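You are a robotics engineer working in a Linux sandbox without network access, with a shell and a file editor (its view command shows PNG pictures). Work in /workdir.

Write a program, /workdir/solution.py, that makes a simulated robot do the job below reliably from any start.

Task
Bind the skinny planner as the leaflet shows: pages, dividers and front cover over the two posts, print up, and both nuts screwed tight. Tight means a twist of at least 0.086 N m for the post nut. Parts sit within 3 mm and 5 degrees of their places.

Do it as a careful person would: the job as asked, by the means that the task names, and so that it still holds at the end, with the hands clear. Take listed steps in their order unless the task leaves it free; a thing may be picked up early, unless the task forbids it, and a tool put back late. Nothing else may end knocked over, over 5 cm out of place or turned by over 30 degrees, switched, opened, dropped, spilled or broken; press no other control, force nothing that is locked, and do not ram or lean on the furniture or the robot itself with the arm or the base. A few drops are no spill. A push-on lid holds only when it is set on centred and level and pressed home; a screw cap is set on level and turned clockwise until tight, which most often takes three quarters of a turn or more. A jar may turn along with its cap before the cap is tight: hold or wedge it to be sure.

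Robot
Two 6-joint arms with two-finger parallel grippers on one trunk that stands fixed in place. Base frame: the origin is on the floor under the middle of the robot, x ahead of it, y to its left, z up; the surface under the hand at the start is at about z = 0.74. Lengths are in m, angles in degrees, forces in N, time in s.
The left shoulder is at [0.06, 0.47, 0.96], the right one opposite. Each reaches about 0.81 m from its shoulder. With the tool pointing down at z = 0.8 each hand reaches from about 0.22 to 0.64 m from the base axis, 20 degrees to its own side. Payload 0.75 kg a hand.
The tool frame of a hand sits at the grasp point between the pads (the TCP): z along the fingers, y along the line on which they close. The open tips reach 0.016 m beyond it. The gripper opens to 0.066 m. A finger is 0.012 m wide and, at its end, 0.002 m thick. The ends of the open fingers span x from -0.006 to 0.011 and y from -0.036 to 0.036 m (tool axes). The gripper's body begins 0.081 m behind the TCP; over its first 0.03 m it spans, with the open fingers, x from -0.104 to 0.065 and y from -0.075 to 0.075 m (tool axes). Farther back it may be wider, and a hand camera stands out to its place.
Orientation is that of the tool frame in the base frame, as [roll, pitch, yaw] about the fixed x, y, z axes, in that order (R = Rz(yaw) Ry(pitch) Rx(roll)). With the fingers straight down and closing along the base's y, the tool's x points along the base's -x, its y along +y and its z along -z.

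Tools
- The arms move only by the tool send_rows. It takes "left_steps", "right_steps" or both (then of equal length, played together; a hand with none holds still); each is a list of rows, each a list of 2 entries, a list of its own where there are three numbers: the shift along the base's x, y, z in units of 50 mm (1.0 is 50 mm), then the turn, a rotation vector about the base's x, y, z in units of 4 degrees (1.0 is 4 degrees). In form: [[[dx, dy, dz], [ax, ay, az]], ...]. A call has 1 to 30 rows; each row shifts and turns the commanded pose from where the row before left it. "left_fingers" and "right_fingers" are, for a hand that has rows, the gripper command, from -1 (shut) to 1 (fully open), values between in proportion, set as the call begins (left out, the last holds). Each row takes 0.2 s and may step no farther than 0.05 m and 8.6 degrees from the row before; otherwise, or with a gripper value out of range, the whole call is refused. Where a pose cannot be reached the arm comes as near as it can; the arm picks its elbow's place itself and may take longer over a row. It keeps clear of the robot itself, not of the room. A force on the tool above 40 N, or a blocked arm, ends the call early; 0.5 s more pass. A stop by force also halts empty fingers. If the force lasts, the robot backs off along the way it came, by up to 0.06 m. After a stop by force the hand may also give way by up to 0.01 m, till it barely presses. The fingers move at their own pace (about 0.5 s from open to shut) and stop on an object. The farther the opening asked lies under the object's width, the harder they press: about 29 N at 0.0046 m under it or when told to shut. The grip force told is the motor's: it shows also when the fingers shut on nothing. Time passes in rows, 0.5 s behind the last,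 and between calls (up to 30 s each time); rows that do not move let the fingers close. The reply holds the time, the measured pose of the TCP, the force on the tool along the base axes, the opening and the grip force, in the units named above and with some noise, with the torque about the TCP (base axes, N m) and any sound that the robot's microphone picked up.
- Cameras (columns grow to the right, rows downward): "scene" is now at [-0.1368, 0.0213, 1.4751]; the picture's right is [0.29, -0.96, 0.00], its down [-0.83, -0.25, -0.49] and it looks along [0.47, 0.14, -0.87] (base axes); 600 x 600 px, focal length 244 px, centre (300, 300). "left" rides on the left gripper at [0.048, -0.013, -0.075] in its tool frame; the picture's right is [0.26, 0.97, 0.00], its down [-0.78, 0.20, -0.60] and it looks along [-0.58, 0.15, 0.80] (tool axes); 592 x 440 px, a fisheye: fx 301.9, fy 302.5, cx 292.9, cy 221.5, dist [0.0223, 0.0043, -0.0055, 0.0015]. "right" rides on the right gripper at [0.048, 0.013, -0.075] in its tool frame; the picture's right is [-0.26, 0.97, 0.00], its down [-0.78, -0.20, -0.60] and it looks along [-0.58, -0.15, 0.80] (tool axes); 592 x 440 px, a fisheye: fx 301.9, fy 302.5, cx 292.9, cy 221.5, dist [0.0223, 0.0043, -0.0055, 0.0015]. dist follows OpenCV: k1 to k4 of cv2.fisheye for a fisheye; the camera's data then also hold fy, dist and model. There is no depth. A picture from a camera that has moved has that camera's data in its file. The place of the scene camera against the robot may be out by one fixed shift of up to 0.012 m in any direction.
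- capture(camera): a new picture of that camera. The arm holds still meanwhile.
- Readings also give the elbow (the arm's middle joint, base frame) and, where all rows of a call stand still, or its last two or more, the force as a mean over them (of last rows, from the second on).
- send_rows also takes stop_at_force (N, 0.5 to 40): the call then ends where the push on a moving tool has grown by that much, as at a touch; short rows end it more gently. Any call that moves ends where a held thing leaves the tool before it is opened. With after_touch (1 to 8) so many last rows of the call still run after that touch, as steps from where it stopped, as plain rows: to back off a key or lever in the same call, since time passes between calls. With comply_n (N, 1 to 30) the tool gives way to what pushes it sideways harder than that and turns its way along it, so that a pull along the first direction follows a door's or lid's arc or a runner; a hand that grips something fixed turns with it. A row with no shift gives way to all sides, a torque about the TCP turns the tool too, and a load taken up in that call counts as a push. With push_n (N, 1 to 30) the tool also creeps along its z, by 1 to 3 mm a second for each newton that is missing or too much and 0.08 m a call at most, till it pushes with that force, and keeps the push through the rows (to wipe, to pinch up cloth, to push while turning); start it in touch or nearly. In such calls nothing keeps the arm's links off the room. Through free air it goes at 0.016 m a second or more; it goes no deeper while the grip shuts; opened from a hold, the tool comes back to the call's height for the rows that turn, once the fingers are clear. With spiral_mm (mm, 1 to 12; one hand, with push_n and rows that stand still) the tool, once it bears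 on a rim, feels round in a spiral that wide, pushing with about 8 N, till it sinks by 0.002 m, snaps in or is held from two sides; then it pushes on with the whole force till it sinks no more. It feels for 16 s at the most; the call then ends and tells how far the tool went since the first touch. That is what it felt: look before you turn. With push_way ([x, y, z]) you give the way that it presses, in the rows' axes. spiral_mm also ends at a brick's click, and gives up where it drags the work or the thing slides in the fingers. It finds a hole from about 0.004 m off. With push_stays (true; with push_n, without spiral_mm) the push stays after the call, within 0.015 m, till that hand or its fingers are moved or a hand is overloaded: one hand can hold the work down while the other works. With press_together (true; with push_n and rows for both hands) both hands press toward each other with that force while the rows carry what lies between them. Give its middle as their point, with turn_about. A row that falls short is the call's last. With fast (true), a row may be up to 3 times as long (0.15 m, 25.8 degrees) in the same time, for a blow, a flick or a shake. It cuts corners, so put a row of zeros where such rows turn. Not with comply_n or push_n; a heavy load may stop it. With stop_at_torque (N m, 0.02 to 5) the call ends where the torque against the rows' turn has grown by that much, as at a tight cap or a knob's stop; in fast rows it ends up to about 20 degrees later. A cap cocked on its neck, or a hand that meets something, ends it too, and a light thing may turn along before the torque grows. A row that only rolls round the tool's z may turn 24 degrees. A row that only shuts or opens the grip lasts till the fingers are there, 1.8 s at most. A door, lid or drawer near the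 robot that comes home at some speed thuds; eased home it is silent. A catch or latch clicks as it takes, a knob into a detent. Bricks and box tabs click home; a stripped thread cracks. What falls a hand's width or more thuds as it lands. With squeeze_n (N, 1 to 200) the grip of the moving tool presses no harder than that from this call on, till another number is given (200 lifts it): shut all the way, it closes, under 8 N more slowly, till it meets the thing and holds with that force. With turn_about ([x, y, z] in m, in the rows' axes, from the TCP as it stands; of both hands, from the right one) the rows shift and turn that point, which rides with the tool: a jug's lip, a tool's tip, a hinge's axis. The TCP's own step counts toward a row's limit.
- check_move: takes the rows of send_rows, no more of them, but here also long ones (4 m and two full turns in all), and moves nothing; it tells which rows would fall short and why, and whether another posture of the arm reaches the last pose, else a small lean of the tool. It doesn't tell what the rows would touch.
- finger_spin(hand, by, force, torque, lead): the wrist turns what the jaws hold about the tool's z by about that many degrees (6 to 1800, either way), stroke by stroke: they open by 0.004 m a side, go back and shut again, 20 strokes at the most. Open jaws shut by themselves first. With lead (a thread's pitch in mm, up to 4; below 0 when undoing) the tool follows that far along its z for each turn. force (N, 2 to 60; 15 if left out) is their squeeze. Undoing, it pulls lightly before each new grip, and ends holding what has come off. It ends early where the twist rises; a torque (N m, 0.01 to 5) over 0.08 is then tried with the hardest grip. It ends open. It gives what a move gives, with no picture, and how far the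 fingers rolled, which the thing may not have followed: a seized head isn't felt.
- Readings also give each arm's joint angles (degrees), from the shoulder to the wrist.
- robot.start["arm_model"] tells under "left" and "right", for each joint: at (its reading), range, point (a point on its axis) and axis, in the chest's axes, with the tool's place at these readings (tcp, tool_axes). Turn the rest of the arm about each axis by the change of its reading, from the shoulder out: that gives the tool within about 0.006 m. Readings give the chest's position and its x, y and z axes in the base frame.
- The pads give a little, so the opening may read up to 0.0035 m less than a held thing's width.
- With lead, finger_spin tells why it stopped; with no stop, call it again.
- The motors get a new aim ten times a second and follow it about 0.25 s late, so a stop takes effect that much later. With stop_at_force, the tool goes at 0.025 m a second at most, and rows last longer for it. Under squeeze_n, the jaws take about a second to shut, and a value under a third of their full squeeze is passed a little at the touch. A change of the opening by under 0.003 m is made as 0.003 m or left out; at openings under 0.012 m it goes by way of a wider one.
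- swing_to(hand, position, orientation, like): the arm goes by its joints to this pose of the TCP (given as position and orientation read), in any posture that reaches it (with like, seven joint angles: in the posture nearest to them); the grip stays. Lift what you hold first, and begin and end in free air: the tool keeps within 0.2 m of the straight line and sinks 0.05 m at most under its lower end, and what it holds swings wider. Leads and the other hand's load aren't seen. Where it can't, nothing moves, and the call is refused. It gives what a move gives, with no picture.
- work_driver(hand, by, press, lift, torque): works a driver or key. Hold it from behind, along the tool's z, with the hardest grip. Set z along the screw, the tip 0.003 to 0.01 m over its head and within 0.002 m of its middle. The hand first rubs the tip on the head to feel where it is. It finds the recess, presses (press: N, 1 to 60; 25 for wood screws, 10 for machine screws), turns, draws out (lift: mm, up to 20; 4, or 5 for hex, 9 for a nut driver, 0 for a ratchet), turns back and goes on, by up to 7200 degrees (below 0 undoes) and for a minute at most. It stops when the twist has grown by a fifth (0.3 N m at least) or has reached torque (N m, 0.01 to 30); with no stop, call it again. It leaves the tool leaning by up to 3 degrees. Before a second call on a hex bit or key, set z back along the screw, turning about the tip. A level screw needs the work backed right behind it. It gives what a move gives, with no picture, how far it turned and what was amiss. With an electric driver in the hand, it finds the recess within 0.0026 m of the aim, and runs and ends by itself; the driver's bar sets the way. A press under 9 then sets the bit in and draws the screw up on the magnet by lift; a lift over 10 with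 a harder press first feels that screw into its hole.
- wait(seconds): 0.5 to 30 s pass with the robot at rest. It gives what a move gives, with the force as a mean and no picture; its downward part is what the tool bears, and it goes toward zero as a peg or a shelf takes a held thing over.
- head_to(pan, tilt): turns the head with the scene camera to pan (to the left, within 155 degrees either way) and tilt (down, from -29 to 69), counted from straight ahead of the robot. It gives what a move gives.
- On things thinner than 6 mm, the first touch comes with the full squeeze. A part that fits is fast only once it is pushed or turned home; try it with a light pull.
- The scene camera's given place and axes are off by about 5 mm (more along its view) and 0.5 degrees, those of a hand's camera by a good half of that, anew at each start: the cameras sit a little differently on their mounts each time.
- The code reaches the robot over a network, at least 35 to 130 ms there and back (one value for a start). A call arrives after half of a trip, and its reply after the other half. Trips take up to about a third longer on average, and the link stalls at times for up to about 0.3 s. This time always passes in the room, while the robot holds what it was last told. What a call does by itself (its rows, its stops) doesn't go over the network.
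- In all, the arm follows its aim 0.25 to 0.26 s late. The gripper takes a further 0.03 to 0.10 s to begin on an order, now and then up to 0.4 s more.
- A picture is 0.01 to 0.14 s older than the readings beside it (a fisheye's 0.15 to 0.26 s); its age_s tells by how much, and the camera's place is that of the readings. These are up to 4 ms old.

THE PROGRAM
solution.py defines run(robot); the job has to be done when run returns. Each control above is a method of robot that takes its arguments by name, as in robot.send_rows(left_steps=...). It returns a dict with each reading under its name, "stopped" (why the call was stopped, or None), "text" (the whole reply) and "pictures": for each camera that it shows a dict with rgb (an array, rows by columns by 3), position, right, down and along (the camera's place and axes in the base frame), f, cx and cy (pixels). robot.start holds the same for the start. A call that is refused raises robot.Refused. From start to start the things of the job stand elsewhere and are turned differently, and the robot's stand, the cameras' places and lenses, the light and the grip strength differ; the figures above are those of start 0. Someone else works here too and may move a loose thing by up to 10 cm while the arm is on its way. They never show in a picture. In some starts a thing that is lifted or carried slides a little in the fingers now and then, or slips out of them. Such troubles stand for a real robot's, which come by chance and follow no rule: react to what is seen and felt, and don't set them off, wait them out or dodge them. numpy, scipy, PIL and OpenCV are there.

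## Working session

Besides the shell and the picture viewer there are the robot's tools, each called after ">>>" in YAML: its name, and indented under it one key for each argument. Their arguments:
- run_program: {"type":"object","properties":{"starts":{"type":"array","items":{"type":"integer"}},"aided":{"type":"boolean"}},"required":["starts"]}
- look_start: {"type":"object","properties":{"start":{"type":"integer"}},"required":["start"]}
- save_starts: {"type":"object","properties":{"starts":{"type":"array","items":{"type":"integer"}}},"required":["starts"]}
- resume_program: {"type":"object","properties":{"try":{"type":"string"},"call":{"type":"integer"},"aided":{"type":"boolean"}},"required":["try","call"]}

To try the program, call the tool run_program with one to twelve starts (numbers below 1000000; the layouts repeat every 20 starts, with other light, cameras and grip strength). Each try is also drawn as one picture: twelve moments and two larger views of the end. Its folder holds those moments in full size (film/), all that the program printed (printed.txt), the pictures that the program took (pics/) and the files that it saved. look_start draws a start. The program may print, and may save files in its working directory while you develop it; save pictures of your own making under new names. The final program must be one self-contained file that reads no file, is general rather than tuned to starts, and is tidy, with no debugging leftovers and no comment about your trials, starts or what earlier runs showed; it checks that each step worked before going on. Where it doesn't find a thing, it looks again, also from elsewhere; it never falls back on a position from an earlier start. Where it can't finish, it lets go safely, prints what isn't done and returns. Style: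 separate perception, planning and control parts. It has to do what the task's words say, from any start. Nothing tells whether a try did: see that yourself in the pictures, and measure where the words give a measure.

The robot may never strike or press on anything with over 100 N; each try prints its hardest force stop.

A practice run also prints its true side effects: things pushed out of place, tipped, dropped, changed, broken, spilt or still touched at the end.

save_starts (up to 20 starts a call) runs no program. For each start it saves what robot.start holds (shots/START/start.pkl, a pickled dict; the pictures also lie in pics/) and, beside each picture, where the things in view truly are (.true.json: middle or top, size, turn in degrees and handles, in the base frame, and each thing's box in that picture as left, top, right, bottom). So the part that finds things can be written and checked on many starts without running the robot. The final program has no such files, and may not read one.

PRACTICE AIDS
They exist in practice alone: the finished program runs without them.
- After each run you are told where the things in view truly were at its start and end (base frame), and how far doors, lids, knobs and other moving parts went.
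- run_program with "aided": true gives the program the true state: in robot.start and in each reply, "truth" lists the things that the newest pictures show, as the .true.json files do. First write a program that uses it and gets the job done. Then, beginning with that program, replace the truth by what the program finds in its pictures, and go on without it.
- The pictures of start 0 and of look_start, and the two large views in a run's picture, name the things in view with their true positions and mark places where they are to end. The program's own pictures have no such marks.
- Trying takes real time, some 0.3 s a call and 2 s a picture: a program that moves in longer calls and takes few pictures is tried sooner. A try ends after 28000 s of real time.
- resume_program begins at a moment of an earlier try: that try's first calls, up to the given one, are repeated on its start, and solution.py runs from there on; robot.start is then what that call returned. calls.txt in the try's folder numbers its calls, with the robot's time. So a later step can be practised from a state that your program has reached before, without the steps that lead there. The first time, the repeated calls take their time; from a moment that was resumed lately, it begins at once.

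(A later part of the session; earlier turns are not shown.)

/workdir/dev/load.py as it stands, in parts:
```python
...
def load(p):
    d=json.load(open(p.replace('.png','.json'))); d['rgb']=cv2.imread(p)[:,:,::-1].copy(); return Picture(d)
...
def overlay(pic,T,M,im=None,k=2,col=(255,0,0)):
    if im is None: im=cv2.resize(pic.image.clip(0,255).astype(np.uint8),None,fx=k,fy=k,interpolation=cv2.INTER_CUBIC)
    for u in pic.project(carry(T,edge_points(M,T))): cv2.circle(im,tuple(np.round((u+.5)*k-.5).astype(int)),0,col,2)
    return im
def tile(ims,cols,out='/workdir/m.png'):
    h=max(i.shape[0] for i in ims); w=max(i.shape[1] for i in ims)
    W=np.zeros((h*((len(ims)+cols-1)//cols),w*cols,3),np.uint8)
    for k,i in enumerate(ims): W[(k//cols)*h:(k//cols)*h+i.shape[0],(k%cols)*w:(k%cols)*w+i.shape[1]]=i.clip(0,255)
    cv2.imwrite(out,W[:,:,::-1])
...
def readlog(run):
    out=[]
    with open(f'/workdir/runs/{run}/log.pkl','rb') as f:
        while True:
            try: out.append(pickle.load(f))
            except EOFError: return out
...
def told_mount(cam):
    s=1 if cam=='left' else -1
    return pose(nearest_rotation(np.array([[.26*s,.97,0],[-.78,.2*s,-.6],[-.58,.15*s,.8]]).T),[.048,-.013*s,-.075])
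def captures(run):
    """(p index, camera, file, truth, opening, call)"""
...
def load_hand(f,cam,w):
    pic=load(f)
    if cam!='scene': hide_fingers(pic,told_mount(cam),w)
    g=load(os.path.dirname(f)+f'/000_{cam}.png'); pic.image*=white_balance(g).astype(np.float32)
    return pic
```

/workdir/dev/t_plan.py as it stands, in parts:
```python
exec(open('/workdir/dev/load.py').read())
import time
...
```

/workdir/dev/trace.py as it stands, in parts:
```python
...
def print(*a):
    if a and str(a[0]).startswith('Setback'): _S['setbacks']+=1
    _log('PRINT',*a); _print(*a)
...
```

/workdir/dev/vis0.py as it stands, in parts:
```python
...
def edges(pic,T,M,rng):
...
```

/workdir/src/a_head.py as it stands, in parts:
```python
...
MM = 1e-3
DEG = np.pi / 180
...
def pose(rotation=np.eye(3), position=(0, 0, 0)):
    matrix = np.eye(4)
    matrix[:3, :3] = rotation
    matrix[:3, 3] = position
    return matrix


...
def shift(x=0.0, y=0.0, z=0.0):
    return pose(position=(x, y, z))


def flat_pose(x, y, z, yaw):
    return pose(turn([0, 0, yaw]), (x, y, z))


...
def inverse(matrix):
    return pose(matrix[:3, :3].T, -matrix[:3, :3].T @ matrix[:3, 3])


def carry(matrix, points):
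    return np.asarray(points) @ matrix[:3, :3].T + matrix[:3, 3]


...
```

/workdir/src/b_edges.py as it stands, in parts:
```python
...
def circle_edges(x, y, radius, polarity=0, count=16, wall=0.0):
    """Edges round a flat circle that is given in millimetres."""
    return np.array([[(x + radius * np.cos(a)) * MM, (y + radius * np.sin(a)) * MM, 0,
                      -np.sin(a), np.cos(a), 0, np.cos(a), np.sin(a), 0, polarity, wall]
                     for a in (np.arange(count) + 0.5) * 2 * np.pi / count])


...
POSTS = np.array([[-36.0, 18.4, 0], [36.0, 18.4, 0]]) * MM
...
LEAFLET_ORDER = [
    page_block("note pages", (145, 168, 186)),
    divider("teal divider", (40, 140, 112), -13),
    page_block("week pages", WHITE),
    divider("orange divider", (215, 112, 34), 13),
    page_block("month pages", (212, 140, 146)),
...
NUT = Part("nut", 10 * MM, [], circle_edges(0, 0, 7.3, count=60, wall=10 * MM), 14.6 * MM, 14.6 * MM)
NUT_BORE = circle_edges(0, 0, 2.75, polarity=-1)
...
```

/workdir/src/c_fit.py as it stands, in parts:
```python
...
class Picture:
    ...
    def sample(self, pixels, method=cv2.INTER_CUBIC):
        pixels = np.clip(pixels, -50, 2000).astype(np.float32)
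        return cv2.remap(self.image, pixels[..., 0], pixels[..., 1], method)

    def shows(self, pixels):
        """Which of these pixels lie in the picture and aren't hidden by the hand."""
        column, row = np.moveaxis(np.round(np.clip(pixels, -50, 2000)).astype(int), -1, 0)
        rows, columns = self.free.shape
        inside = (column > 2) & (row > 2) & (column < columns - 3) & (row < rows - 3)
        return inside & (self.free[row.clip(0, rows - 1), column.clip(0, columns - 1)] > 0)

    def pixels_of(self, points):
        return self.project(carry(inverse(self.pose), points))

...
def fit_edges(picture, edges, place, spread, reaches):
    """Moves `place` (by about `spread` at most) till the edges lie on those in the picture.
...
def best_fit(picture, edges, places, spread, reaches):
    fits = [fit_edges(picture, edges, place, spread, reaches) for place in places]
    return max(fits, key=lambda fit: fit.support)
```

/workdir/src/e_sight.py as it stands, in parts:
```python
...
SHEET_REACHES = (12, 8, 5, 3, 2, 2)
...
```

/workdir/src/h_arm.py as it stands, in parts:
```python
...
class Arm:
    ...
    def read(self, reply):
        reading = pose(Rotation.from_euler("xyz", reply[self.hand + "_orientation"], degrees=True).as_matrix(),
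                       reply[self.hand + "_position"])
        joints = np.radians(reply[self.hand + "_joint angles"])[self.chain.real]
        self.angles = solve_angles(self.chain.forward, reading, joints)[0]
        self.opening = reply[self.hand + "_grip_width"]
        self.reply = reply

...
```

```bash
cd /workdir && for s in 217 219; do echo == $s; python dev/nuts.py 018_start$s | cut -c1-170; done; python dev/nuts.py 018_start200 | tail -22 | cut -c1-170
```

```text
== 217
610.1 p124 > fit_nut 0
638.1 p128 b(358,33|-6)  
675.5 p133 = set_on left T<317.7 50.5 792.7|74.9> -> None err [-1.1 0.8 -3.1 0.4 0.3 0.3]
675.5 p133 > screw_down T<316.7 51.3 788.7|74.9> 6
683.3 p133 P0(316.8 51.2 789.4) w13.8 F[3.3 -6.1 10.2] 269/269      Tz0.10 b(356,35|-6) n(323,57,776|340 t0) 
695.1 p134 P6(318.3 51.1 788.3) w13.5 F[4.1 -7.7 6.4] 269/269      Tz0.10 b(356,35|-8) n(323,58,775|71 t0) 
704.7 p135 P6(318.4 52.5 787.6) w13.5 F[1.4 -1.8 5.3] 269/269      Tz0.17 b(355,35|-8) n(322,58,775|161 t0) 
717.9 p136 P6(317.9 51.7 787.6) w13.5 F[2.1 -3.0 6.2] 269/269      Tz0.14 b(354,35|-9) n(322,59,774|252 t0) 
729.8 p137 P6(317.7 51.4 787.1) w13.5 F[1.2 -1.0 5.2] 269/269      Tz0.10 b(353,33|-11) n(321,58,774|344 t0) 
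742.6 p138 P6(316.9 51.5 786.8) w13.5 F[4.4 -6.8 4.2] 269/269      Tz0.10 b(352,33|-12) n(321,58,773|74 t0) 
755.2 p139 P6(316.5 52.4 786.4) w13.5 F[1.2 -1.8 2.8] 269/269      Tz0.06 b(352,32|-13) n(321,58,772|165 t0) 
769.0 p140 P6(316.6 51.4 786.8) w13.5 F[0.6 0.0 4.4]  89/ 90      Tz0.11 b(354,31|-12) n(323,56,772|74 t0) 
779.1 p141 P6(316.5 52.4 786.8) w13.5 F[-0.6 2.8 4.0]  90/ 90      Tz0.12 b(353,30|-11) n(322,56,772|343 t0) 
793.1 p142 P6(316.0 51.8 786.6) w13.5 F[4.7 -4.8 6.5]  90/ 90      Tz0.12 b(352,31|-12) n(321,56,772|254 t0) 
800.9 p143 P6(315.8 51.9 786.9) w13.5 F[3.7 -4.7 6.1]  23/ 90 STOP Tz-0.22 b(353,30|-12) n(322,56,772|234 t0) 
812.2 p144 P6(317.1 53.1 787.2) w13.8 F[-0.1 1.2 8.1]  86/ 90 STOP Tz-0.17 b(358,30|-14) n(327,57,772|232 t0) 
821.6 p145 NOTE send_rows stopped in row 12 (left hand): the held thing left the tool; the commanded pose is now the measured one
821.6 p145 PRINT Setback: the turning of the nut was cut short (stopped in row 12 (left hand): the held thing left the tool; the co
826.0 p145 > fit_nut 0
829.2 p146 b(412,76|34) n(372,71,772|231 t0) 
831.9 p148 = sight_nut_on_post <365.9 64.8 776.8|80.3> -> None
859.8 p153 b(366,31|-6) n(332,53,772|232 t0) 
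882.4 p156 PRINT Setback: the fingers didn't close on the nut.
888.2 p156 > fit_nut 0
896.2 p158 = sight_nut_on_post <325.6 47.9 776.5|75.5> -> <326.4 48.4 775.3|75.5>
903.6 p158 > screw_down T<326.4 48.4 785.3|75.5> 0
910.6 p158 P0(326.2 49.0 784.2) w13.8 F[-2.1 1.3 5.7]  91/ 90      Tz0.12 b(365,31|-13) n(334,58,772|178 t0) n(323,-127,754|163 t90) 
921.8 p159 NOTE send_rows stopped in row 14 (left hand): the held thing left the tool; the commanded pose is now the measured one
921.8 p159 PRINT Setback: the turning of the nut was cut short (stopped in row 14 (left hand): the held thing left the tool; the co
925.9 p159 > fit_nut 0
929.7 p160 b(396,38|-2) n(361,58,772|178 t0) n(323,-130,754|152 t90)  covetray(424, -143, 2)
932.3 p161 = sight_nut_on_post <354.6 52.8 776.9|78.5> -> <355.5 53.5 776.7|78.5>
959.3 p166 b(364,29|-6) n(330,51,772|179 t0) n(323,-130,754|156 t90) 
963.7 p167 = sight_nut_on_post <323.6 46.1 776.8|75.2> -> None
1088.4 p206 PRINT Setback: the nut can't be found or reached.
1088.4 p206 > fit_nut 0
1094.6 p207 = sight_nut_on_post <323.7 45.6 776.9|75.1> -> <324.5 46.0 775.9|75.1>
1101.9 p207 > screw_down T<324.5 46.0 785.9|75.1> 0
1111.7 p207 P0(323.2 47.5 785.2) w13.8 F[1.2 -3.0 9.9]  91/ 90      Tz0.09 b(363,28|-12) n(332,53,772|146 t0) n(323,-130,754|162 t90) 
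1121.9 p208 P6(325.7 48.7 786.5) w13.8 F[0.6 0.8 4.4]  51/ 90 STOP Tz-0.13 b(365,28|-12) n(334,54,772|145 t0) n(323,-130,754|162 t90) 
1131.1 p209 NOTE send_rows stopped in row 10 (left hand): the held thing left the tool; the commanded pose is now the measured one
1131.1 p209 PRINT Setback: the turning of the nut was cut short (stopped in row 10 (left hand): the held thing left the tool; the co
1135.2 p209 > fit_nut 0
1138.2 p210 b(391,44|-27) n(367,76,772|146 t0) n(323,-130,754|177 t90) 
1140.8 p212 = sight_nut_on_post <360.2 70.5 776.9|80.2> -> <360.9 71.0 776.7|80.2>
1163.0 p214 b(366,26|-7) n(332,48,772|146 t0) n(323,-130,754|157 t90) 
1167.5 p216 = sight_nut_on_post <325.7 42.8 776.8|75.2> -> <326.4 43.2 777.0|75.2>
1174.6 p216 > screw_down T<326.4 43.2 787.0|75.2> 0.3571
1183.5 p216 P0(325.7 46.0 786.1) w13.8 F[1.1 -1.1 11.5]  91/ 90      Tz0.32 b(361,20|-21) n(334,50,772|146 t0) n(322,-142,754|352 t90)  covetray(421, -156, 3)
1196.9 p217 P6(327.0 45.8 785.3) w13.5 F[-4.8 8.9 3.7]  91/ 90      Tz0.17 b(360,15|-27) n(336,48,772|146 t0) n(322,-150,754|358 t90)  covetray(421, -166, 3)
1207.3 p218 P6(327.8 43.6 787.2) w13.5 F[2.3 -2.0 6.1]  65/ 90 STOP Tz-0.09 b(359,16|-30) n(337,50,772|146 t0) n(322,-154,754|1 t90)  covetray(420, -170, 4)
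1215.2 p219 NOTE send_rows stopped in row 9 (left hand): the held thing left the tool; the commanded pose is now the measured one
1215.2 p219 PRINT Setback: the turning of the nut was cut short (stopped in row 9 (left hand): the held thing left the tool; the com
1219.3 p219 > fit_nut 0
1222.1 p220 b(390,46|-66) n(392,86,772|146 t0) n(322,-154,754|37 t90) 
1224.8 p222 = sight_nut_on_post <385.7 81.2 776.9|83.2> -> <386.4 81.5 774.9|83.2>
1249.3 p225 b(364,27|-6) n(330,49,772|146 t0) n(322,-154,754|337 t90) 
1253.7 p227 = sight_nut_on_post <323.5 43.6 776.8|75.0> -> <324.5 44.2 776.3|75.0>
1263.7 p227 > screw_down T<324.5 44.2 786.3|75.0> 0
1271.4 p227 P0(322.8 46.7 785.3) w13.8 F[-4.0 7.3 9.8]  75/ 90 STOP Tz-0.12 b(348,15|-33) n(328,50,772|146 t0) n(322,-154,754|4 t90) 
1284.2 p228 P6(325.6 45.0 788.8) w13.5 F[-0.1 0.1 11.0]  91/ 90      Tz0.16 b(352,15|-33) n(332,50,772|146 t0) n(322,-154,754|4 t90) 
1292.4 p229 NOTE send_rows stopped in row 9 (left hand): the held thing left the tool; the commanded pose is now the measured one
1292.4 p229 PRINT Setback: the turning of the nut was cut short (stopped in row 9 (left hand): the held thing left the tool; the com
1292.4 p229 PRINT ABORTED by dev cap
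== 219
892.5 p117 > fit_nut 0
923.6 p121 b(363,71|-9)  
958.0 p123 = set_on left T<325.5 96.6 792.7|79.8> -> None err [-1.4 0.3 -3.5 0. 0.1 0.2]
958.0 p123 > screw_down T<324.1 96.9 788.7|79.8> 6
965.5 p123 P0(323.9 97.1 789.0) w13.5 F[-0.3 2.4 7.2] 270/269      Tz0.07 b(362,72|-9) n(329,96,776|345 t0) 
978.1 p124 P6(325.7 96.0 789.0) w13.5 F[2.0 -2.0 5.2] 269/269      Tz0.20 b(362,72|-9) n(329,96,775|76 t0) 
991.2 p125 P6(326.3 96.0 788.4) w13.5 F[4.5 -4.0 5.1] 269/269      Tz0.17 b(362,73|-9) n(329,96,775|166 t0) 
1003.5 p126 P6(325.2 96.0 788.3) w13.5 F[1.9 -2.6 5.3] 269/269      Tz0.13 b(361,73|-9) n(328,97,774|257 t0) 
1016.5 p127 P6(324.8 97.3 787.7) w13.5 F[0.6 -1.0 5.6] 269/269      Tz0.21 b(360,72|-10) n(327,97,774|348 t0) 
1026.5 p128 P6(324.2 97.8 787.1) w13.5 F[-0.9 1.0 4.5] 269/269      Tz0.13 b(358,72|-10) n(326,97,773|77 t0) 
1038.9 p129 P6(323.3 97.0 786.6) w13.5 F[3.9 -6.2 6.8] 269/269      Tz0.16 b(358,72|-11) n(327,97,772|169 t0) 
1053.9 p130 P6(323.6 98.0 786.7) w13.5 F[0.4 0.0 5.1]  89/ 90      Tz0.18 b(360,70|-12) n(328,95,772|80 t0) 
1067.2 p131 P6(324.0 96.4 787.2) w13.5 F[1.7 -2.5 6.2]  89/ 90      Tz0.16 b(360,69|-12) n(329,95,772|349 t0) 
1079.6 p132 P6(323.9 97.1 787.0) w13.5 F[0.0 -0.1 6.8]  89/ 90      Tz0.22 b(359,70|-12) n(327,95,772|259 t0) 
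1087.4 p133 P6(324.0 96.9 787.2) w13.5 F[-2.2 5.6 4.8]  27/ 90 STOP Tz-0.20 b(360,69|-15) n(329,96,772|242 t0) 
1097.2 p134 P6(324.9 97.6 787.3) w13.8 F[-1.0 2.8 5.6]  57/ 90 STOP Tz-0.12 b(361,69|-15) n(331,96,772|235 t0) 
1107.8 p135 P6(325.8 98.3 788.4) w13.8 F[-4.5 7.3 10.1]  65/ 90 STOP Tz-0.17 b(363,70|-15) n(333,97,772|231 t0) 
1118.1 p136 P6(325.6 97.8 789.2) w13.5 F[-1.7 4.9 8.8]  63/ 90 STOP Tz-0.14 b(362,70|-14) n(332,97,772|228 t0) 
1126.3 p137 NOTE send_rows stopped in row 8 (left hand): the held thing left the tool; the commanded pose is now the measured one
1126.3 p137 PRINT Setback: the turning of the nut was cut short (stopped in row 8 (left hand): the held thing left the tool; the com
1130.6 p137 > fit_nut 0
1133.3 p138 b(387,143|49) n(350,128,772|228 t0) 
1135.9 p140 = sight_nut_on_post <344.4 130.2 777.1|84.2> -> <345.3 131.0 780.1|84.2>
1166.5 p145 b(362,74|-10) n(330,98,772|228 t0) 
1171.2 p146 = sight_nut_on_post <324.4 100.7 777.0|79.9> -> None
1343.9 p184 PRINT Setback: the nut can't be found or reached.
1343.9 p184 > fit_nut 0
1350.2 p185 = sight_nut_on_post <324.3 100.5 777.1|79.9> -> <325.2 101.0 775.8|79.9>
1360.7 p185 > screw_down T<325.2 101.0 785.8|79.9> 0
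1369.8 p185 P0(324.3 102.1 785.1) w13.8 F[-0.6 0.0 4.9]  91/ 90      Tz0.10 b(355,72|-18) n(327,101,772|178 t0) 
1382.2 p186 P6(326.0 102.8 785.6) w13.5 F[-2.1 3.6 1.6]  91/ 90      Tz0.16 b(337,61|-60) n(335,102,772|178 t0)  covetray(396, -139, 1)
1395.1 p187 P6(326.6 101.6 786.5) w13.5 F[1.8 -1.3 1.6]  91/ 90      Tz0.11 b(297,77|239) n(332,98,772|177 t0) 
1408.5 p188 P6(325.9 101.6 787.3) w13.5 F[0.7 0.1 3.9]  91/ 90      Tz0.21 b(297,128|161) n(325,98,772|178 t0) 
1411.7 p189 = screw_down -> False
1420.2 p193 = sight_nut_on_post <321.6 101.9 777.3|79.7> -> <320.6 101.7 775.3|79.7>
1420.2 p193 PRINT Setback: the nut doesn't sit tight on its post.
1420.2 p193 > fit_nut 0
1422.0 p194 = sight_nut_on_post <321.5 101.7 777.1|79.7> -> <320.4 101.4 775.1|79.7>
1449.8 p197 b(402,326|161) n(430,297,772|178 t0) 
1456.0 p200 = sight_nut_on_post <425.6 300.3 776.8|109.4> -> <424.9 299.6 781.1|109.4>
1463.5 p200 > screw_down T<424.9 299.6 791.1|109.4> 6.071
1470.6 p200 P0(424.0 301.4 790.2) w13.5 F[0.3 -0.3 6.7] 269/269      Tz0.27 b(458,272|-16) n(428,300,772|178 t0)  pagetray(402, 545, -6)
1483.7 p201 P6(427.1 301.8 786.1) w13.5 F[7.0 -2.1 1.6] 268/269      Tz0.16 b(456,327|71) n(427,299,772|178 t0) 
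1501.8 p202 PRINT ABORTED by dev cap
1216.5 p173 P6(394.5 361.3 787.3) w13.8 F[-2.1 2.2 8.9]  36/ 90 STOP Tz-0.17 b(349,352|-12) n(318,377,772|312 t0) n(388,362,772|297 t0)  pagetray(310, 521, -2)
1223.7 p174 P6(395.3 361.9 786.3) w13.8 F[1.2 1.9 8.4]  32/ 90 STOP Tz-0.13 b(349,351|-13) n(318,377,772|312 t0) n(388,362,772|297 t0) 
1226.2 p175 = screw_down -> True
1231.7 p177 = sight_nut_on_post <393.1 360.7 776.8|112.4> -> <394.6 360.9 780.6|112.4>
1231.7 p177 PRINT Setback: the nut doesn't sit tight on its post.
1231.7 p177 > fit_nut 1
1233.3 p179 = sight_nut_on_post <393.2 360.9 776.8|112.5> -> <394.6 360.8 784.0|112.5>
1244.6 p179 > screw_down T<394.6 360.8 794.0|112.5> 10.36
1246.2 p179 PRINT Setback: the fingers didn't close on the nut on its post.
1250.3 p179 > fit_nut 1
1251.8 p180 = sight_nut_on_post <393.1 360.8 776.8|112.4> -> <394.6 360.7 783.5|112.4>
1257.9 p180 > screw_down T<394.6 360.7 793.5|112.4> 9.643
1259.5 p180 PRINT Setback: the fingers didn't close on the nut on its post.
1263.6 p180 > fit_nut 1
1265.1 p181 = sight_nut_on_post <392.8 360.5 776.8|112.4> -> <394.2 360.3 783.6|112.4>
1273.8 p181 > screw_down T<394.2 360.3 793.6|112.4> 9.643
1275.3 p181 PRINT Setback: the fingers didn't close on the nut on its post.
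1279.4 p181 > fit_nut 1
1281.0 p183 = sight_nut_on_post <393.2 361.3 776.8|112.5> -> <394.7 361.3 782.5|112.5>
1292.3 p183 > screw_down T<394.7 361.3 792.5|112.5> 8.214
1293.9 p183 PRINT Setback: the fingers didn't close on the nut on its post.
1293.9 p183 PRINT ABORTED by dev cap
```

```bash
cd /workdir && cat dev/load.py && python dev/mont.py 018_start207 3 1.0 104 125 133 169 227 265
```

```text
import json,glob,pickle,sys,os
for _f in sorted(glob.glob('/workdir/src/*.py')): exec(compile(open(_f).read(),_f,'exec'))
from scipy.optimize import least_squares
np.set_printoptions(precision=2,suppress=True,linewidth=200)
def load(p):
    d=json.load(open(p.replace('.png','.json'))); d['rgb']=cv2.imread(p)[:,:,::-1].copy(); return Picture(d)
def toolT(r,h): return pose(Rotation.from_euler('xyz',r[h+'_orientation'],degrees=True).as_matrix(),r[h+'_position'])
def show(T): return '%s %s'%(np.round(T[:3,3]*1e3,1),np.round(Rotation.from_matrix(T[:3,:3]).as_euler('xyz',degrees=True),2))
def overlay(pic,T,M,im=None,k=2,col=(255,0,0)):
    if im is None: im=cv2.resize(pic.image.clip(0,255).astype(np.uint8),None,fx=k,fy=k,interpolation=cv2.INTER_CUBIC)
    for u in pic.project(carry(T,edge_points(M,T))): cv2.circle(im,tuple(np.round((u+.5)*k-.5).astype(int)),0,col,2)
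    return im
def tile(ims,cols,out='/workdir/m.png'):
    h=max(i.shape[0] for i in ims); w=max(i.shape[1] for i in ims)
    W=np.zeros((h*((len(ims)+cols-1)//cols),w*cols,3),np.uint8)
    for k,i in enumerate(ims): W[(k//cols)*h:(k//cols)*h+i.shape[0],(k%cols)*w:(k%cols)*w+i.shape[1]]=i.clip(0,255)
    cv2.imwrite(out,W[:,:,::-1])
def rect(pic,T,xr,yr,res,z=0):
    X,Y=np.meshgrid(np.arange(xr[0],xr[1],res),np.arange(yr[1],yr[0],-res))
    return pic.sample(pic.project(carry(T,np.stack([X,Y,np.full_like(X,z)],-1)))).clip(0,255).astype(np.uint8)
def readlog(run):
    out=[]
    with open(f'/workdir/runs/{run}/log.pkl','rb') as f:
        while True:
            try: out.append(pickle.load(f))
            except EOFError: return out
NAMES={'back cover':'back cover','note pages':'note page block','teal divider':'teal tab divider','week pages':'week page block','orange divider':'orange tab divider','month pages':'month page block','front cover':'striped front cover'}
def truth(s,cam='scene'): return json.load(open(f'/workdir/shots/{s}/pics/000_{cam}.true.json'))['things']
def start(s): return pickle.load(open(f'/workdir/shots/{s}/start.pkl','rb'))
def true_place(T,part):
    t=[t for t in T if t['name']==NAMES[part.name]]
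    return flat_pose(*t[0]['centre'][:2],t[0]['foot_top_z'][0]+part.thickness,(t[0]['yaw']+90)*DEG) if t else None
def all_truth(s):
    T=[]
    for c in ('scene','left','right'):
        for t in truth(s,c):
            if not any(u['name']==t['name'] and np.hypot(*np.subtract(u['centre'],t['centre'])[:2])<.02 for u in T): T.append(t)
    return T
def told_mount(cam):
    s=1 if cam=='left' else -1
    return pose(nearest_rotation(np.array([[.26*s,.97,0],[-.78,.2*s,-.6],[-.58,.15*s,.8]]).T),[.048,-.013*s,-.075])
def captures(run):
    """(p index, camera, file, truth, opening, call)"""
    sys.path.insert(0,'/workdir/dev'); import mont
    L=readlog(run); P=mont.pics(run); p=0; w={'left':.066,'right':.066}; out=[]
    for i,(n,k,r) in enumerate(L):
        if isinstance(r,dict):
            for h in w: w[h]=r.get(h+'_grip_width',w[h])
        if n=='capture':
            p+=1; out.append((p,k['camera'],P[p],r.get('truth',[]),w.get(k['camera']),i))
    return out
def load_hand(f,cam,w):
    pic=load(f)
    if cam!='scene': hide_fingers(pic,told_mount(cam),w)
    g=load(os.path.dirname(f)+f'/000_{cam}.png'); pic.image*=white_balance(g).astype(np.float32)
    return pic
```

View /workdir/m.png

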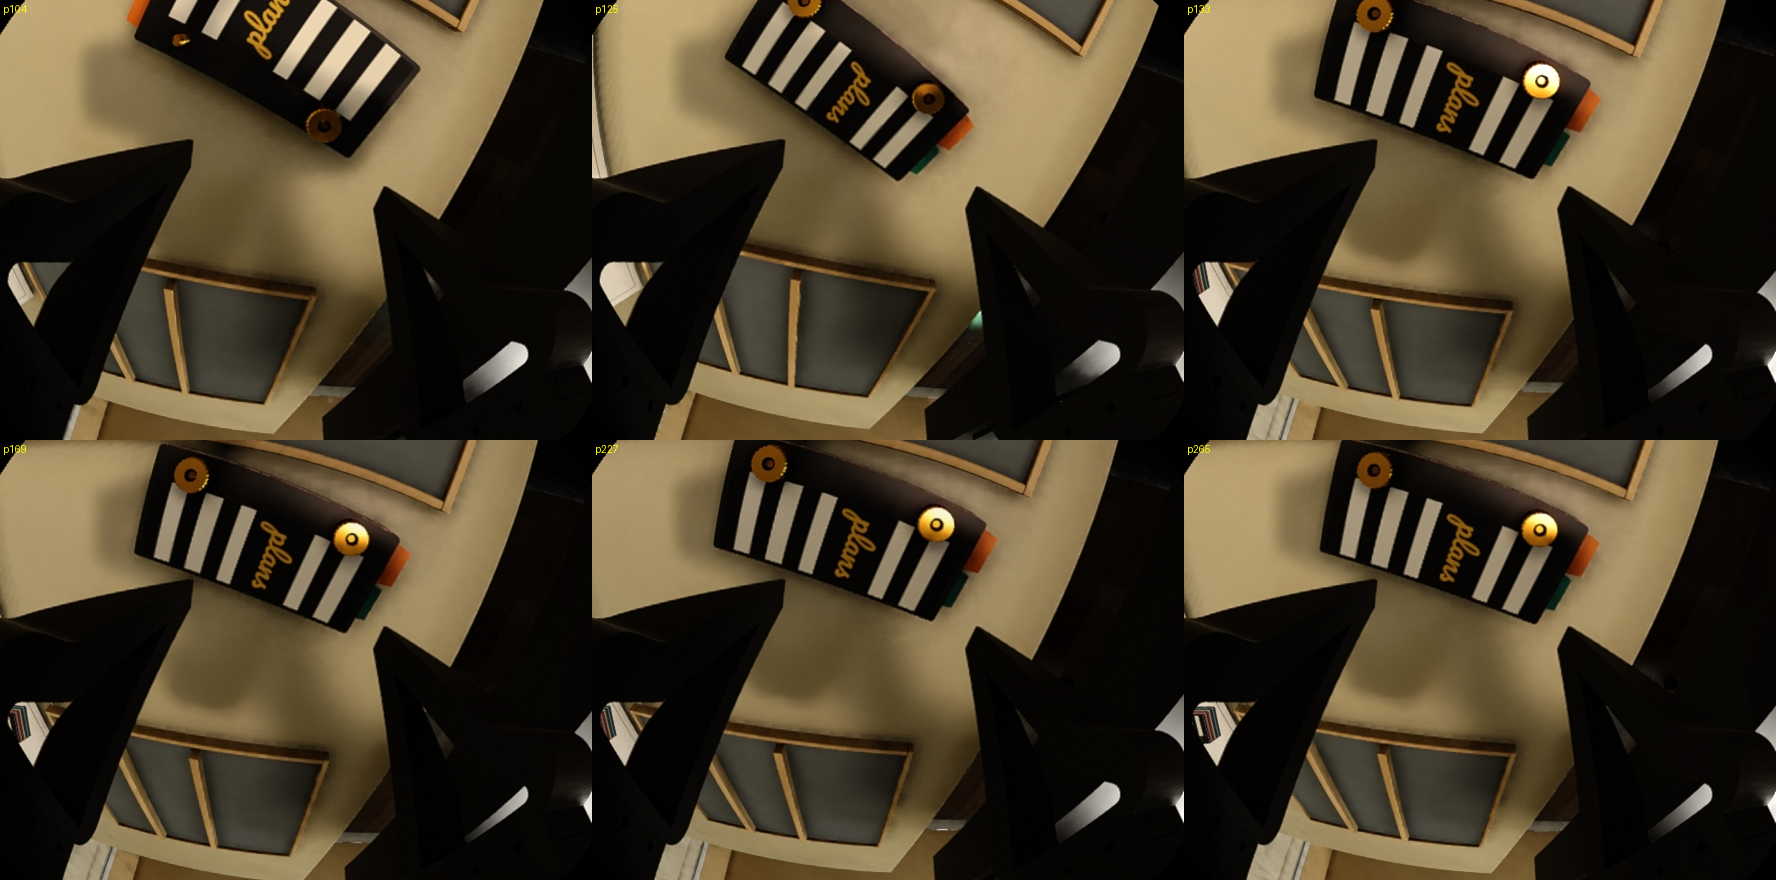

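```bash
cd /workdir && python - <<'EOF'
exec(open('dev/load.py').read())
L=readlog('018_start202')
C=captures('018_start202')
i=[c for c in C if c[0]==142][0][5]
for n,k,r in L[i-6:i+4]:
    if n=='send_rows':
        print(n,len(k['left_steps']),{a:b for a,b in k.items() if 'steps' not in a},r['time'],r['left_position'],r['left_orientation'],r['left_grip_width'],r['left_wrist_force'],r['stopped'])
    else: print(n,[(t['name'],t['centre'],t['yaw'],t['tilt']) for t in r.get('truth',[]) if 'nut' in t['name'] or 'back' in t['name']])
print([t for t in C[150][3] if 'nut' in t['name']])
EOF
python dev/mont.py 018_start202 3 1.0 140 141 142 143 147 153
```

```text
send_rows 10 {} 750.6 [0.4067, 0.2901, 0.7987] [-177.9, -0.2, -76.1] 0.0134 [1.2, -0.7, 3.0] None
send_rows 7 {} 752.6 [0.4035, 0.2908, 0.7908] [-178.8, 0.6, -76.0] 0.0134 [-3.0, 2.1, 2.5] None
send_rows 5 {'left_fingers': -1.0, 'squeeze_n': 200} 754.1 [0.4031, 0.2914, 0.7895] [-178.6, 0.5, -76.4] 0.0134 [2.7, -2.2, 2.7] None
send_rows 14 {'stop_at_torque': 0.06} 758.7 [0.4036, 0.2932, 0.7888] [-179.1, -2.0, 13.8] 0.0134 [7.1, -2.9, 4.4] None
send_rows 1 {} 759.4 [0.4034, 0.2933, 0.7891] [-179.1, -2.0, 14.2] 0.0134 [0.5, 1.0, -5.8] None
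send_rows 15 {'left_fingers': -0.24242424242424243} 763.0 [0.4054, 0.2879, 0.7907] [-178.0, -0.1, -77.4] 0.0246 [0.4, -2.0, 1.1] None
capture [('back cover', [0.369, 0.32, 0.757], 82.0, 0), ('post nut', [0.402, 0.297, 0.776], -118.0, 0), ('post nut', [0.255, -0.052, 0.751], 87.0, 0)]
send_rows 5 {'left_fingers': -1.0, 'squeeze_n': 200} 764.6 [0.4043, 0.2894, 0.7888] [-178.0, -0.2, -76.6] 0.0 [2.7, -2.8, 5.0] None
send_rows 3 {'left_fingers': -0.3939393939393939} 766.4 [0.4051, 0.2893, 0.789] [-177.9, -0.3, -76.6] 0.0199 [4.1, -1.2, -0.7] None
send_rows 3 {} 767.5 [0.4064, 0.2892, 0.8172] [-178.1, 0.0, -76.4] 0.0199 [-0.8, 0.3, -6.2] None
[{'name': 'post nut', 'centre': [0.41, 0.308, 0.773], 'size': [0.015, 0.015, 0.01], 'yaw': -23.0, 'tilt': 0, 'foot_top_z': [0.768, 0.778]}, {'name': 'post nut', 'centre': [0.255, -0.052, 0.751], 'size': [0.015, 0.015, 0.01], 'yaw': 87.0, 'tilt': 0, 'foot_top_z': [0.746, 0.756]}]
```

View /workdir/m.png

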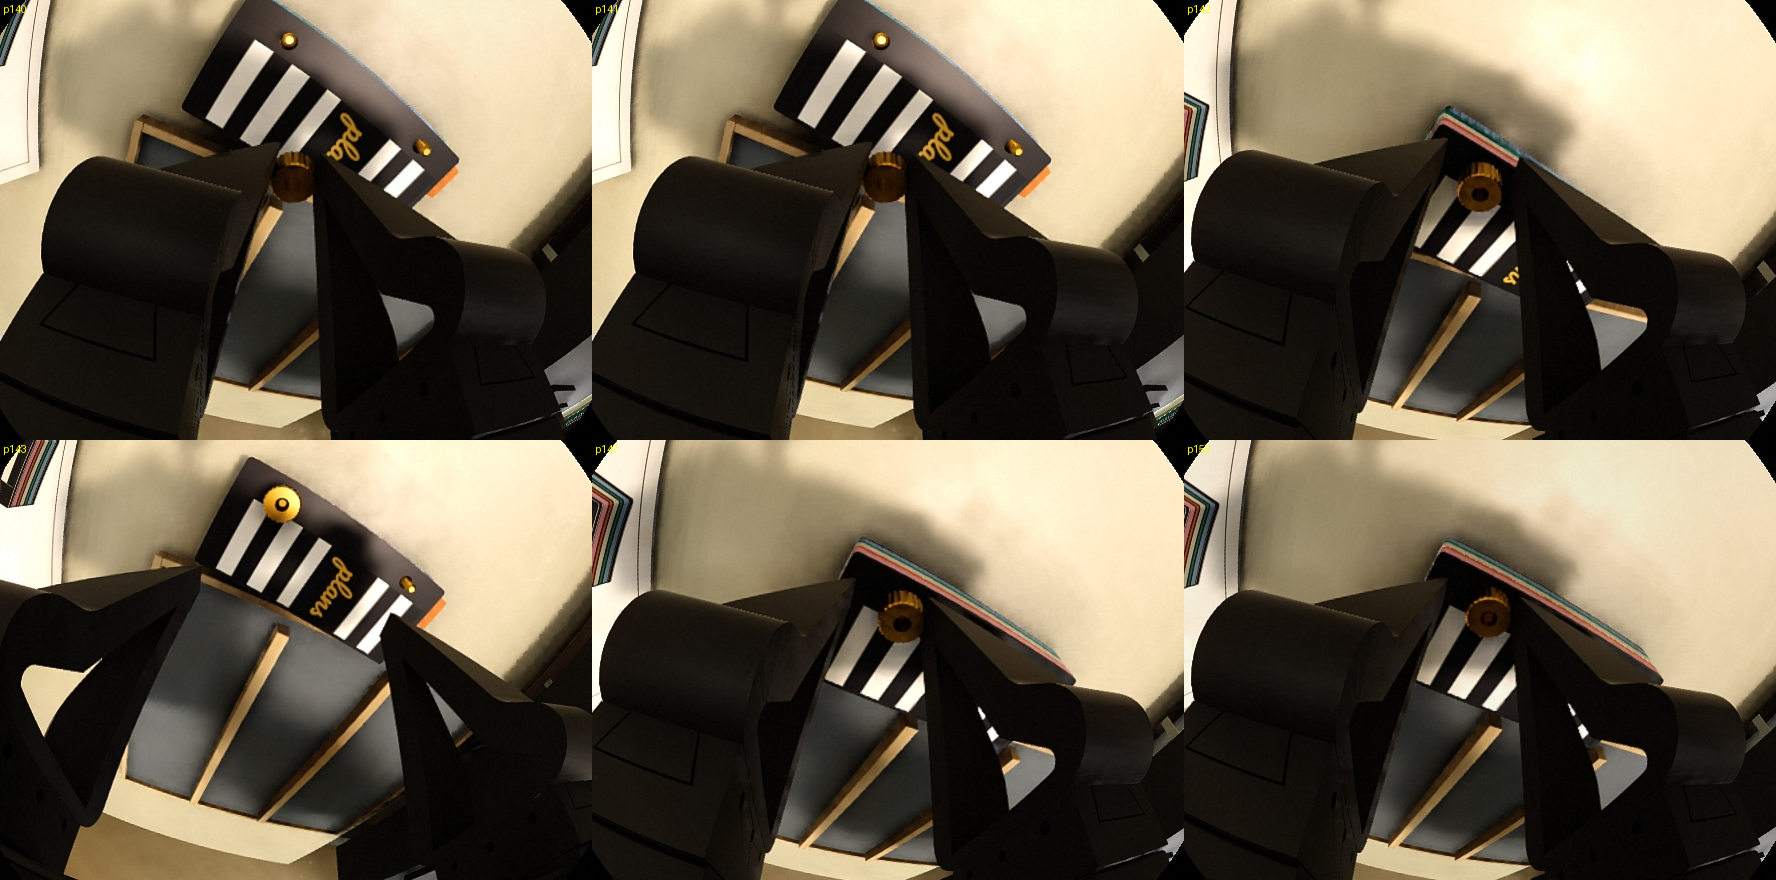

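```bash
cd /workdir
cat > dev/t_nut.py <<'EOF'
exec(open('/workdir/dev/load.py').read())
cv2.setNumThreads(1)
COVER=LEAFLET_ORDER[-1]
def cases():
    for s in (200,202,203,205,207,209,210,217,219):
        run='018_start%d'%s
        for p,cam,f,T,w,i in captures(run):
            if cam!='left' or w is None: continue
            b=[t for t in T if t['name']=='striped front cover' and .763<t['centre'][2]<.767 and t['tilt']==0]
            if not b: continue
            yield run,p,f,T,w,flat_pose(*b[0]['centre'][:2],.767,(b[0]['yaw']+90)*DEG)
def near_edges(post):
    E=COVER.edges
    return E[np.linalg.norm(E[:,:2]-POSTS[post][:2],axis=1)<60*MM]
out=[]
for run,p,f,T,w,P in cases():
    d=json.load(open(f.replace('.png','.json')))
    if d['position'][2]>.93 or np.hypot(*(np.array(d['position'])-P[:3,3])[:2])>.13: continue
    pic=load_hand(f,'left',w)
    nuts=[t for t in T if t['name']=='post nut']
    post=int(np.argmin([np.hypot(*(carry(P,q)-carry(pic.pose@inverse(told_mount('left')),[0,0,0]))[:2]) for q in POSTS]))
    E=near_edges(post) if w<.03 else COVER.edges
    fit=best_fit(pic,E,[shift(x*MM,y*MM,3*MM)@P for x in (-6,0,6) for y in (-6,0,6)],[6*MM]*3+[2*DEG,2*DEG,4*DEG],SHEET_REACHES)
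    fit=fit_edges(pic,E,fit.place,[6*MM]*3+[2*DEG,2*DEG,4*DEG],(3,2,2))
    on=[[t['centre'][2] for t in nuts if np.hypot(*(carry(P,q)[:2]-t['centre'][:2]))<.004 and t['centre'][2]<.785] for q in POSTS]
    out.append((run,p,f,w,post,fit.place,fit.support,[o[0] if o else None for o in on]))
pickle.dump(out,open('/workdir/dev/nutcases.pkl','wb'))
print(len(out)); 
for lo,hi in ((0,.02),(.02,.03),(.03,.07)): print(lo,np.percentile([o[6] for o in out if lo<o[3]<=hi],[0,5,25,50,100]),len([o for o in out if lo<o[3]<=hi]))
EOF
time python dev/t_nut.py
```

```text
605
0 [0.84 0.85 0.91 0.96 1.  ] 48
0.02 [0.86 0.89 0.92 0.94 0.99] 192
0.03 [0.38 0.77 0.94 0.96 1.  ] 365
real	2m53.836s
user	2m46.928s
sys	0m1.393s
```

```bash
cd /workdir && cat > dev/t_nut2.py <<'EOF'
exec(open('/workdir/dev/load.py').read())
cv2.setNumThreads(1)
C=pickle.load(open('/workdir/dev/nutcases.pkl','rb'))
rows=[]
for run,p,f,w,post,P,sup,on in C:
    if sup<.8 or w<.02: continue
    pic=load_hand(f,'left',w)
    for q in (0,1):
        seat=P@shift(*POSTS[q])@shift(z=NUT.thickness)
        ring=carry(seat,circle_edges(0,0,7.3)[:,:3])
        if pic.shows(pic.pixels_of(ring)).mean()<.8: continue
        eye=carry(inverse(seat),pic.pose[:3,3]); obl=np.degrees(np.arctan2(np.hypot(*eye[:2]),eye[2]))
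        if obl>45: continue
        E=np.vstack([NUT.edges,NUT_BORE])
        fits=[fit_edges(pic,E,seat@shift(z=h*MM),[.2*MM,.2*MM,1*MM,1e-4,1e-4,1e-4],(4,3,2,2)) for h in (0,2,4,6,8)]
        b=max(fits,key=lambda f:f.support)
        h=(inverse(seat)@b.place)[2,3]*1e3
        px=pic.pixels_of(carry(seat@shift(z=h*MM if on[q] else 0),[circle_edges(0,0,5,count=24)[:,:3]]))
        col=np.median(pic.sample(px)[0],0)
        rows.append((run,p,q,w,obl,on[q],b.support,h,col))
pickle.dump(rows,open('/workdir/dev/nutrows.pkl','wb'))
for name,sel in (('regrip',lambda r:r[3]<.03),('steep',lambda r:r[3]>.03 and r[4]<15),('oblique',lambda r:r[3]>.03 and r[4]>=15)):
    R=[r for r in rows if sel(r)]
    A=[r for r in R if r[5]]; B=[r for r in R if not r[5]]
    print(name,len(A),len(B))
    print(' present support',np.percentile([r[6] for r in A],[0,2,10,50,100]),'h err',np.percentile([r[7]-(r[5]-.772)*1e3 for r in A],[0,2,10,50,90,98,100]))
    print('   log r/b',np.percentile([np.log((r[8][0]+10)/(r[8][2]+10)) for r in A],[0,2,10,50,100]),'red',np.percentile([r[8][0] for r in A],[0,2,10,50,100]))
    if B: print(' absent support',np.percentile([r[6] for r in B],[0,50,90,98,100]),'log r/b',np.percentile([np.log((r[8][0]+10)/(r[8][2]+10)) for r in B],[0,50,90,98,100]),'red',np.percentile([r[8][0] for r in B],[0,50,90,98,100]))
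EOF
time python dev/t_nut2.py
```

```text
regrip 185 75
 present support [0.12 0.16 0.2  0.38 0.74] h err [-1.55 -0.95 -0.36  0.33  3.67  8.24  8.8 ]
   log r/b [0.36 0.79 1.38 1.6  2.26] red [  8.33  19.61  37.54  50.39 127.81]
 absent support [0.08 0.13 0.19 0.22 0.24] log r/b [0.2  0.35 1.16 1.36 1.42] red [  9.78  35.44  81.35 113.83 120.18]
steep 154 24
 present support [0.17 0.18 0.25 0.66 1.  ] h err [-0.8  -0.73 -0.65  0.04  5.96  8.11  8.25]
   log r/b [0.1  0.16 0.3  1.75 2.11] red [ 51.68  59.96  74.3  208.66 278.16]
 absent support [0.08 0.14 0.18 0.24 0.25] log r/b [0.08 0.27 0.35 0.37 0.37] red [ 3.74 32.85 90.22 93.62 95.55]
oblique 223 208
 present support [0.18 0.22 0.3  0.62 0.84] h err [-1.42 -1.2  -0.3   0.15  3.62  8.07  8.27]
   log r/b [0.25 0.34 1.58 2.03 2.28] red [ 21.6   37.27  66.67 134.9  271.29]
 absent support [0.05 0.16 0.25 0.29 0.34] log r/b [0.08 0.28 0.4  0.46 1.01] red [  4.01  18.82  82.82 112.55 139.33]
real	0m43.689s
user	0m42.038s
sys	0m0.745s
```

```bash
cd /workdir && cat > dev/t_nut3.py <<'EOF'
exec(open('/workdir/dev/load.py').read())
C={(c[0],c[1]):c for c in pickle.load(open('/workdir/dev/nutcases.pkl','rb'))}
rows=pickle.load(open('/workdir/dev/nutrows.pkl','rb'))
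rng=np.random.default_rng(0)
def crop(r):
    run,p,f,w,post,P,sup,on=C[r[0],r[1]]; q=r[2]
    pic=load_hand(f,'left',w)
    seat=P@shift(*POSTS[q])@shift(z=NUT.thickness+((r[5] or .772)-.772))
    u=pic.pixels_of(seat[:3,3]); k=3
    pic.image=255*(pic.image.clip(0,255)/255)**.6
    im=overlay(pic,inverse(pic.pose)@seat,np.vstack([NUT.edges[::3],NUT_BORE[::2]]),k=k,col=(0,255,0))
    im=cv2.copyMakeBorder(im,150,150,150,150,cv2.BORDER_CONSTANT)
    x,y=(u*k+150).astype(int); c=im[y-110:y+110,x-110:x+110].copy()
    cv2.putText(c,'%s p%d s%.2f h%.1f'%(r[0][-3:],r[1],r[6],r[7]),(2,12),0,.45,(255,255,0))
    return c
ims=[]
for sel in (lambda r:r[3]<.03,lambda r:r[3]>.03 and r[4]<15,lambda r:r[3]>.03 and r[4]>=15):
    R=[r for r in rows if sel(r) and r[5] and r[6]<.33]
    ims+=[crop(R[i]) for i in rng.choice(len(R),8,replace=False)]
R=[r for r in rows if not r[5] and np.log((r[8][0]+10)/(r[8][2]+10))>.42]
ims+=[crop(R[i]) for i in rng.choice(len(R),8,replace=False)]
tile(ims,8)
EOF
python dev/t_nut3.py
```

```text
(no output)
```

View /workdir/m.png

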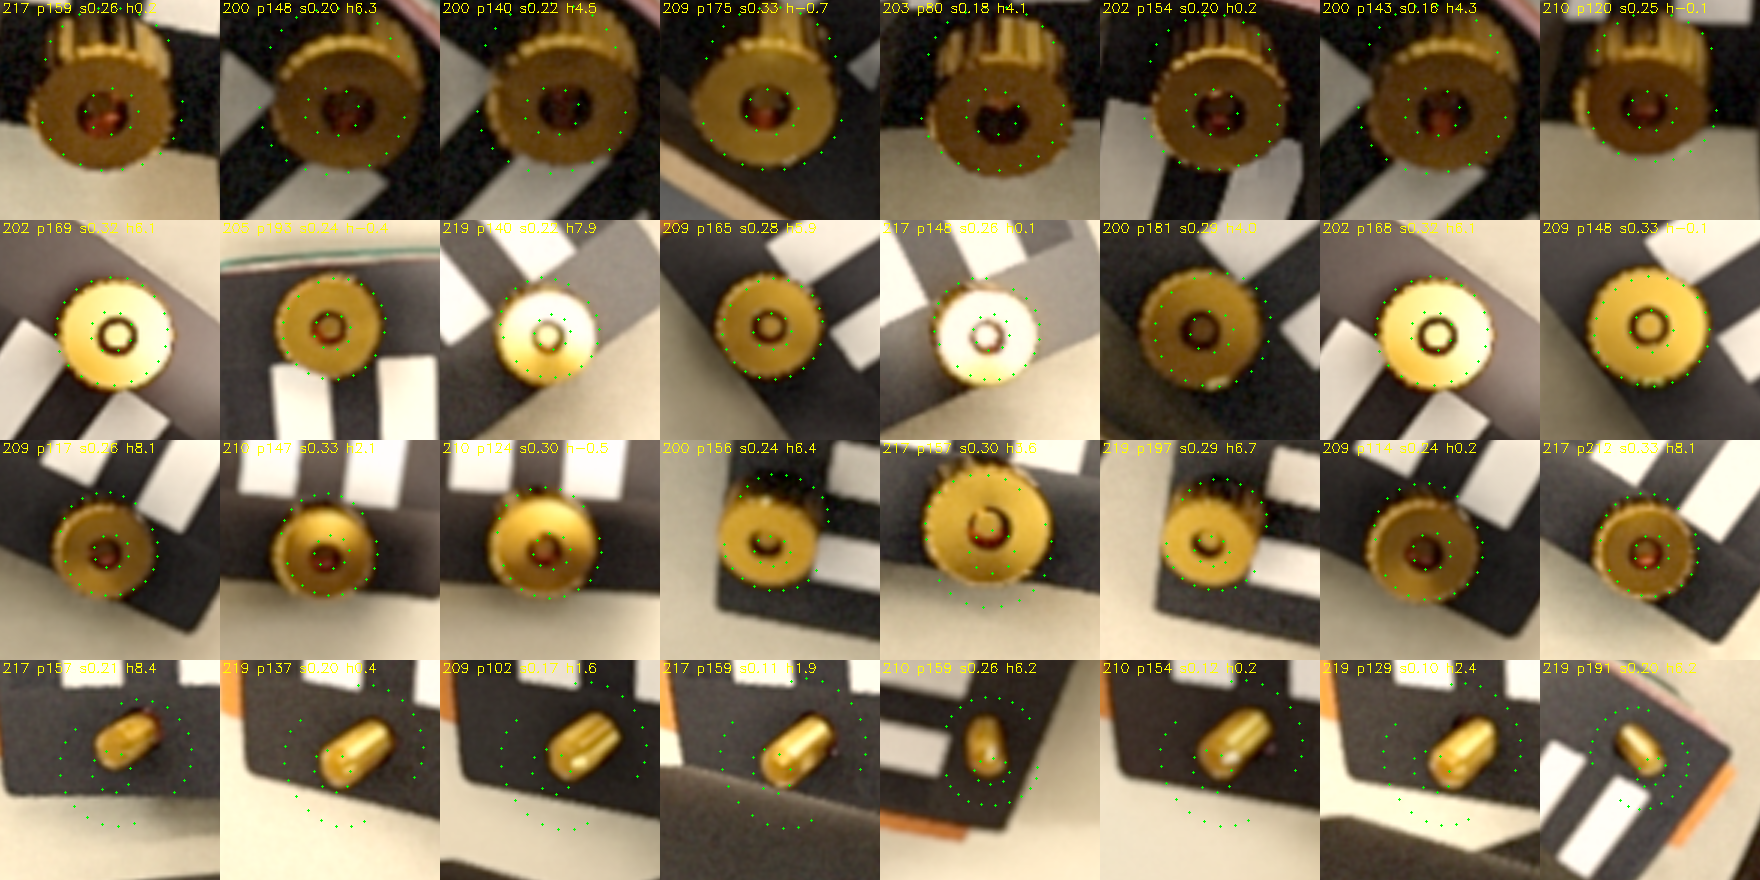

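```bash
cd /workdir && cat > dev/t_nut2.py <<'EOF'
exec(open('/workdir/dev/load.py').read())
cv2.setNumThreads(1)
C=pickle.load(open('/workdir/dev/nutcases.pkl','rb'))
rows=[]
for run,p,f,w,post,P,sup,on in C:
    if sup<.8 or w<.02: continue
    pic=load_hand(f,'left',w)
    for q in (0,1):
        seat=P@shift(*POSTS[q])@shift(z=NUT.thickness+((on[q] or .772)-.772))
        ring=carry(seat,circle_edges(0,0,7.3)[:,:3])
        if pic.shows(pic.pixels_of(ring)).mean()<.8: continue
        eye=carry(inverse(seat),pic.pose[:3,3]); obl=np.degrees(np.arctan2(np.hypot(*eye[:2]),eye[2]))
        if obl>40: continue
        res=[]
        for E in (np.vstack([NUT.edges,NUT_BORE]),np.vstack([circle_edges(0,0,7.2,count=40),circle_edges(0,0,2.75,-1,20)])):
            b=best_fit(pic,E,[seat@shift(x*MM,y*MM) for x,y in ((0,0),(1,0),(-1,0),(0,1),(0,-1))],[1*MM,1*MM,1*MM,1e-4,1e-4,1e-4],(4,3,2,2))
            res.append(b)
        px=pic.pixels_of(carry(seat,[circle_edges(0,0,5,count=24)[:,:3]]))
        col=pic.sample(px)[0]
        rows.append((run,p,q,w,obl,on[q],res[0].support,(inverse(seat)@res[0].place)[:3,3]*1e3,col,res[1].support,(inverse(seat)@res[1].place)[:3,3]*1e3))
pickle.dump(rows,open('/workdir/dev/nutrows.pkl','wb'))
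def brass(c): return np.percentile(np.maximum(np.log((c[:,0]+10)/(c[:,2]+10)),(c[:,0]-130)/100),30)
for name,sel in (('regrip',lambda r:r[3]<.03),('steep',lambda r:r[3]>.03 and r[4]<15),('oblique',lambda r:r[3]>.03 and r[4]>=15)):
    R=[r for r in rows if sel(r)]
    A=[r for r in R if r[5]]; B=[r for r in R if not r[5]]
    print(name,len(A),len(B))
    for k in (6,9):
        print(' present support',np.percentile([r[k] for r in A],[0,2,10,50,100]),'off',np.percentile([np.linalg.norm(r[k+1][:2]) for r in A],[50,90,98,100]))
        if B: print(' absent support',np.percentile([r[k] for r in B],[0,50,90,98,100]))
    print(' brass',np.percentile([brass(r[8]) for r in A],[0,2,10,50,100]),B and np.percentile([brass(r[8]) for r in B],[0,50,90,98,100]))
EOF
time python dev/t_nut2.py
```

```text
regrip 172 22
 present support [0.46 0.53 0.58 0.66 0.85] off [0.9  1.38 1.53 1.76]
 absent support [0.   0.13 0.17 0.2  0.21]
 present support [0.5  0.57 0.63 0.73 0.88] off [1.   1.45 1.57 1.87]
 absent support [0.08 0.15 0.25 0.29 0.3 ]
 brass [1.19 1.22 1.39 1.54 2.22] [0.19 0.26 0.32 0.33 0.34]
steep 154 24
 present support [0.5  0.58 0.67 0.78 1.  ] off [0.52 1.27 1.65 1.74]
 absent support [0.07 0.18 0.27 0.28 0.29]
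 present support [0.53 0.57 0.69 0.97 1.  ] off [0.49 1.32 1.44 1.46]
 absent support [0.08 0.2  0.24 0.27 0.27]
 brass [1.08 1.12 1.14 1.68 2.07] [0.02 0.23 0.34 0.34 0.35]
oblique 211 185
 present support [0.37 0.52 0.59 0.68 0.93] off [0.67 1.13 1.39 1.51]
 absent support [0.07 0.16 0.22 0.28 0.34]
 present support [0.5  0.55 0.63 0.8  1.  ] off [0.62 1.17 1.38 2.68]
 absent support [0.1  0.22 0.33 0.37 0.43]
 brass [1.14 1.18 1.51 1.89 2.2 ] [0.06 0.23 0.32 0.37 0.39]
real	0m57.828s
user	0m56.198s
sys	0m0.834s
```

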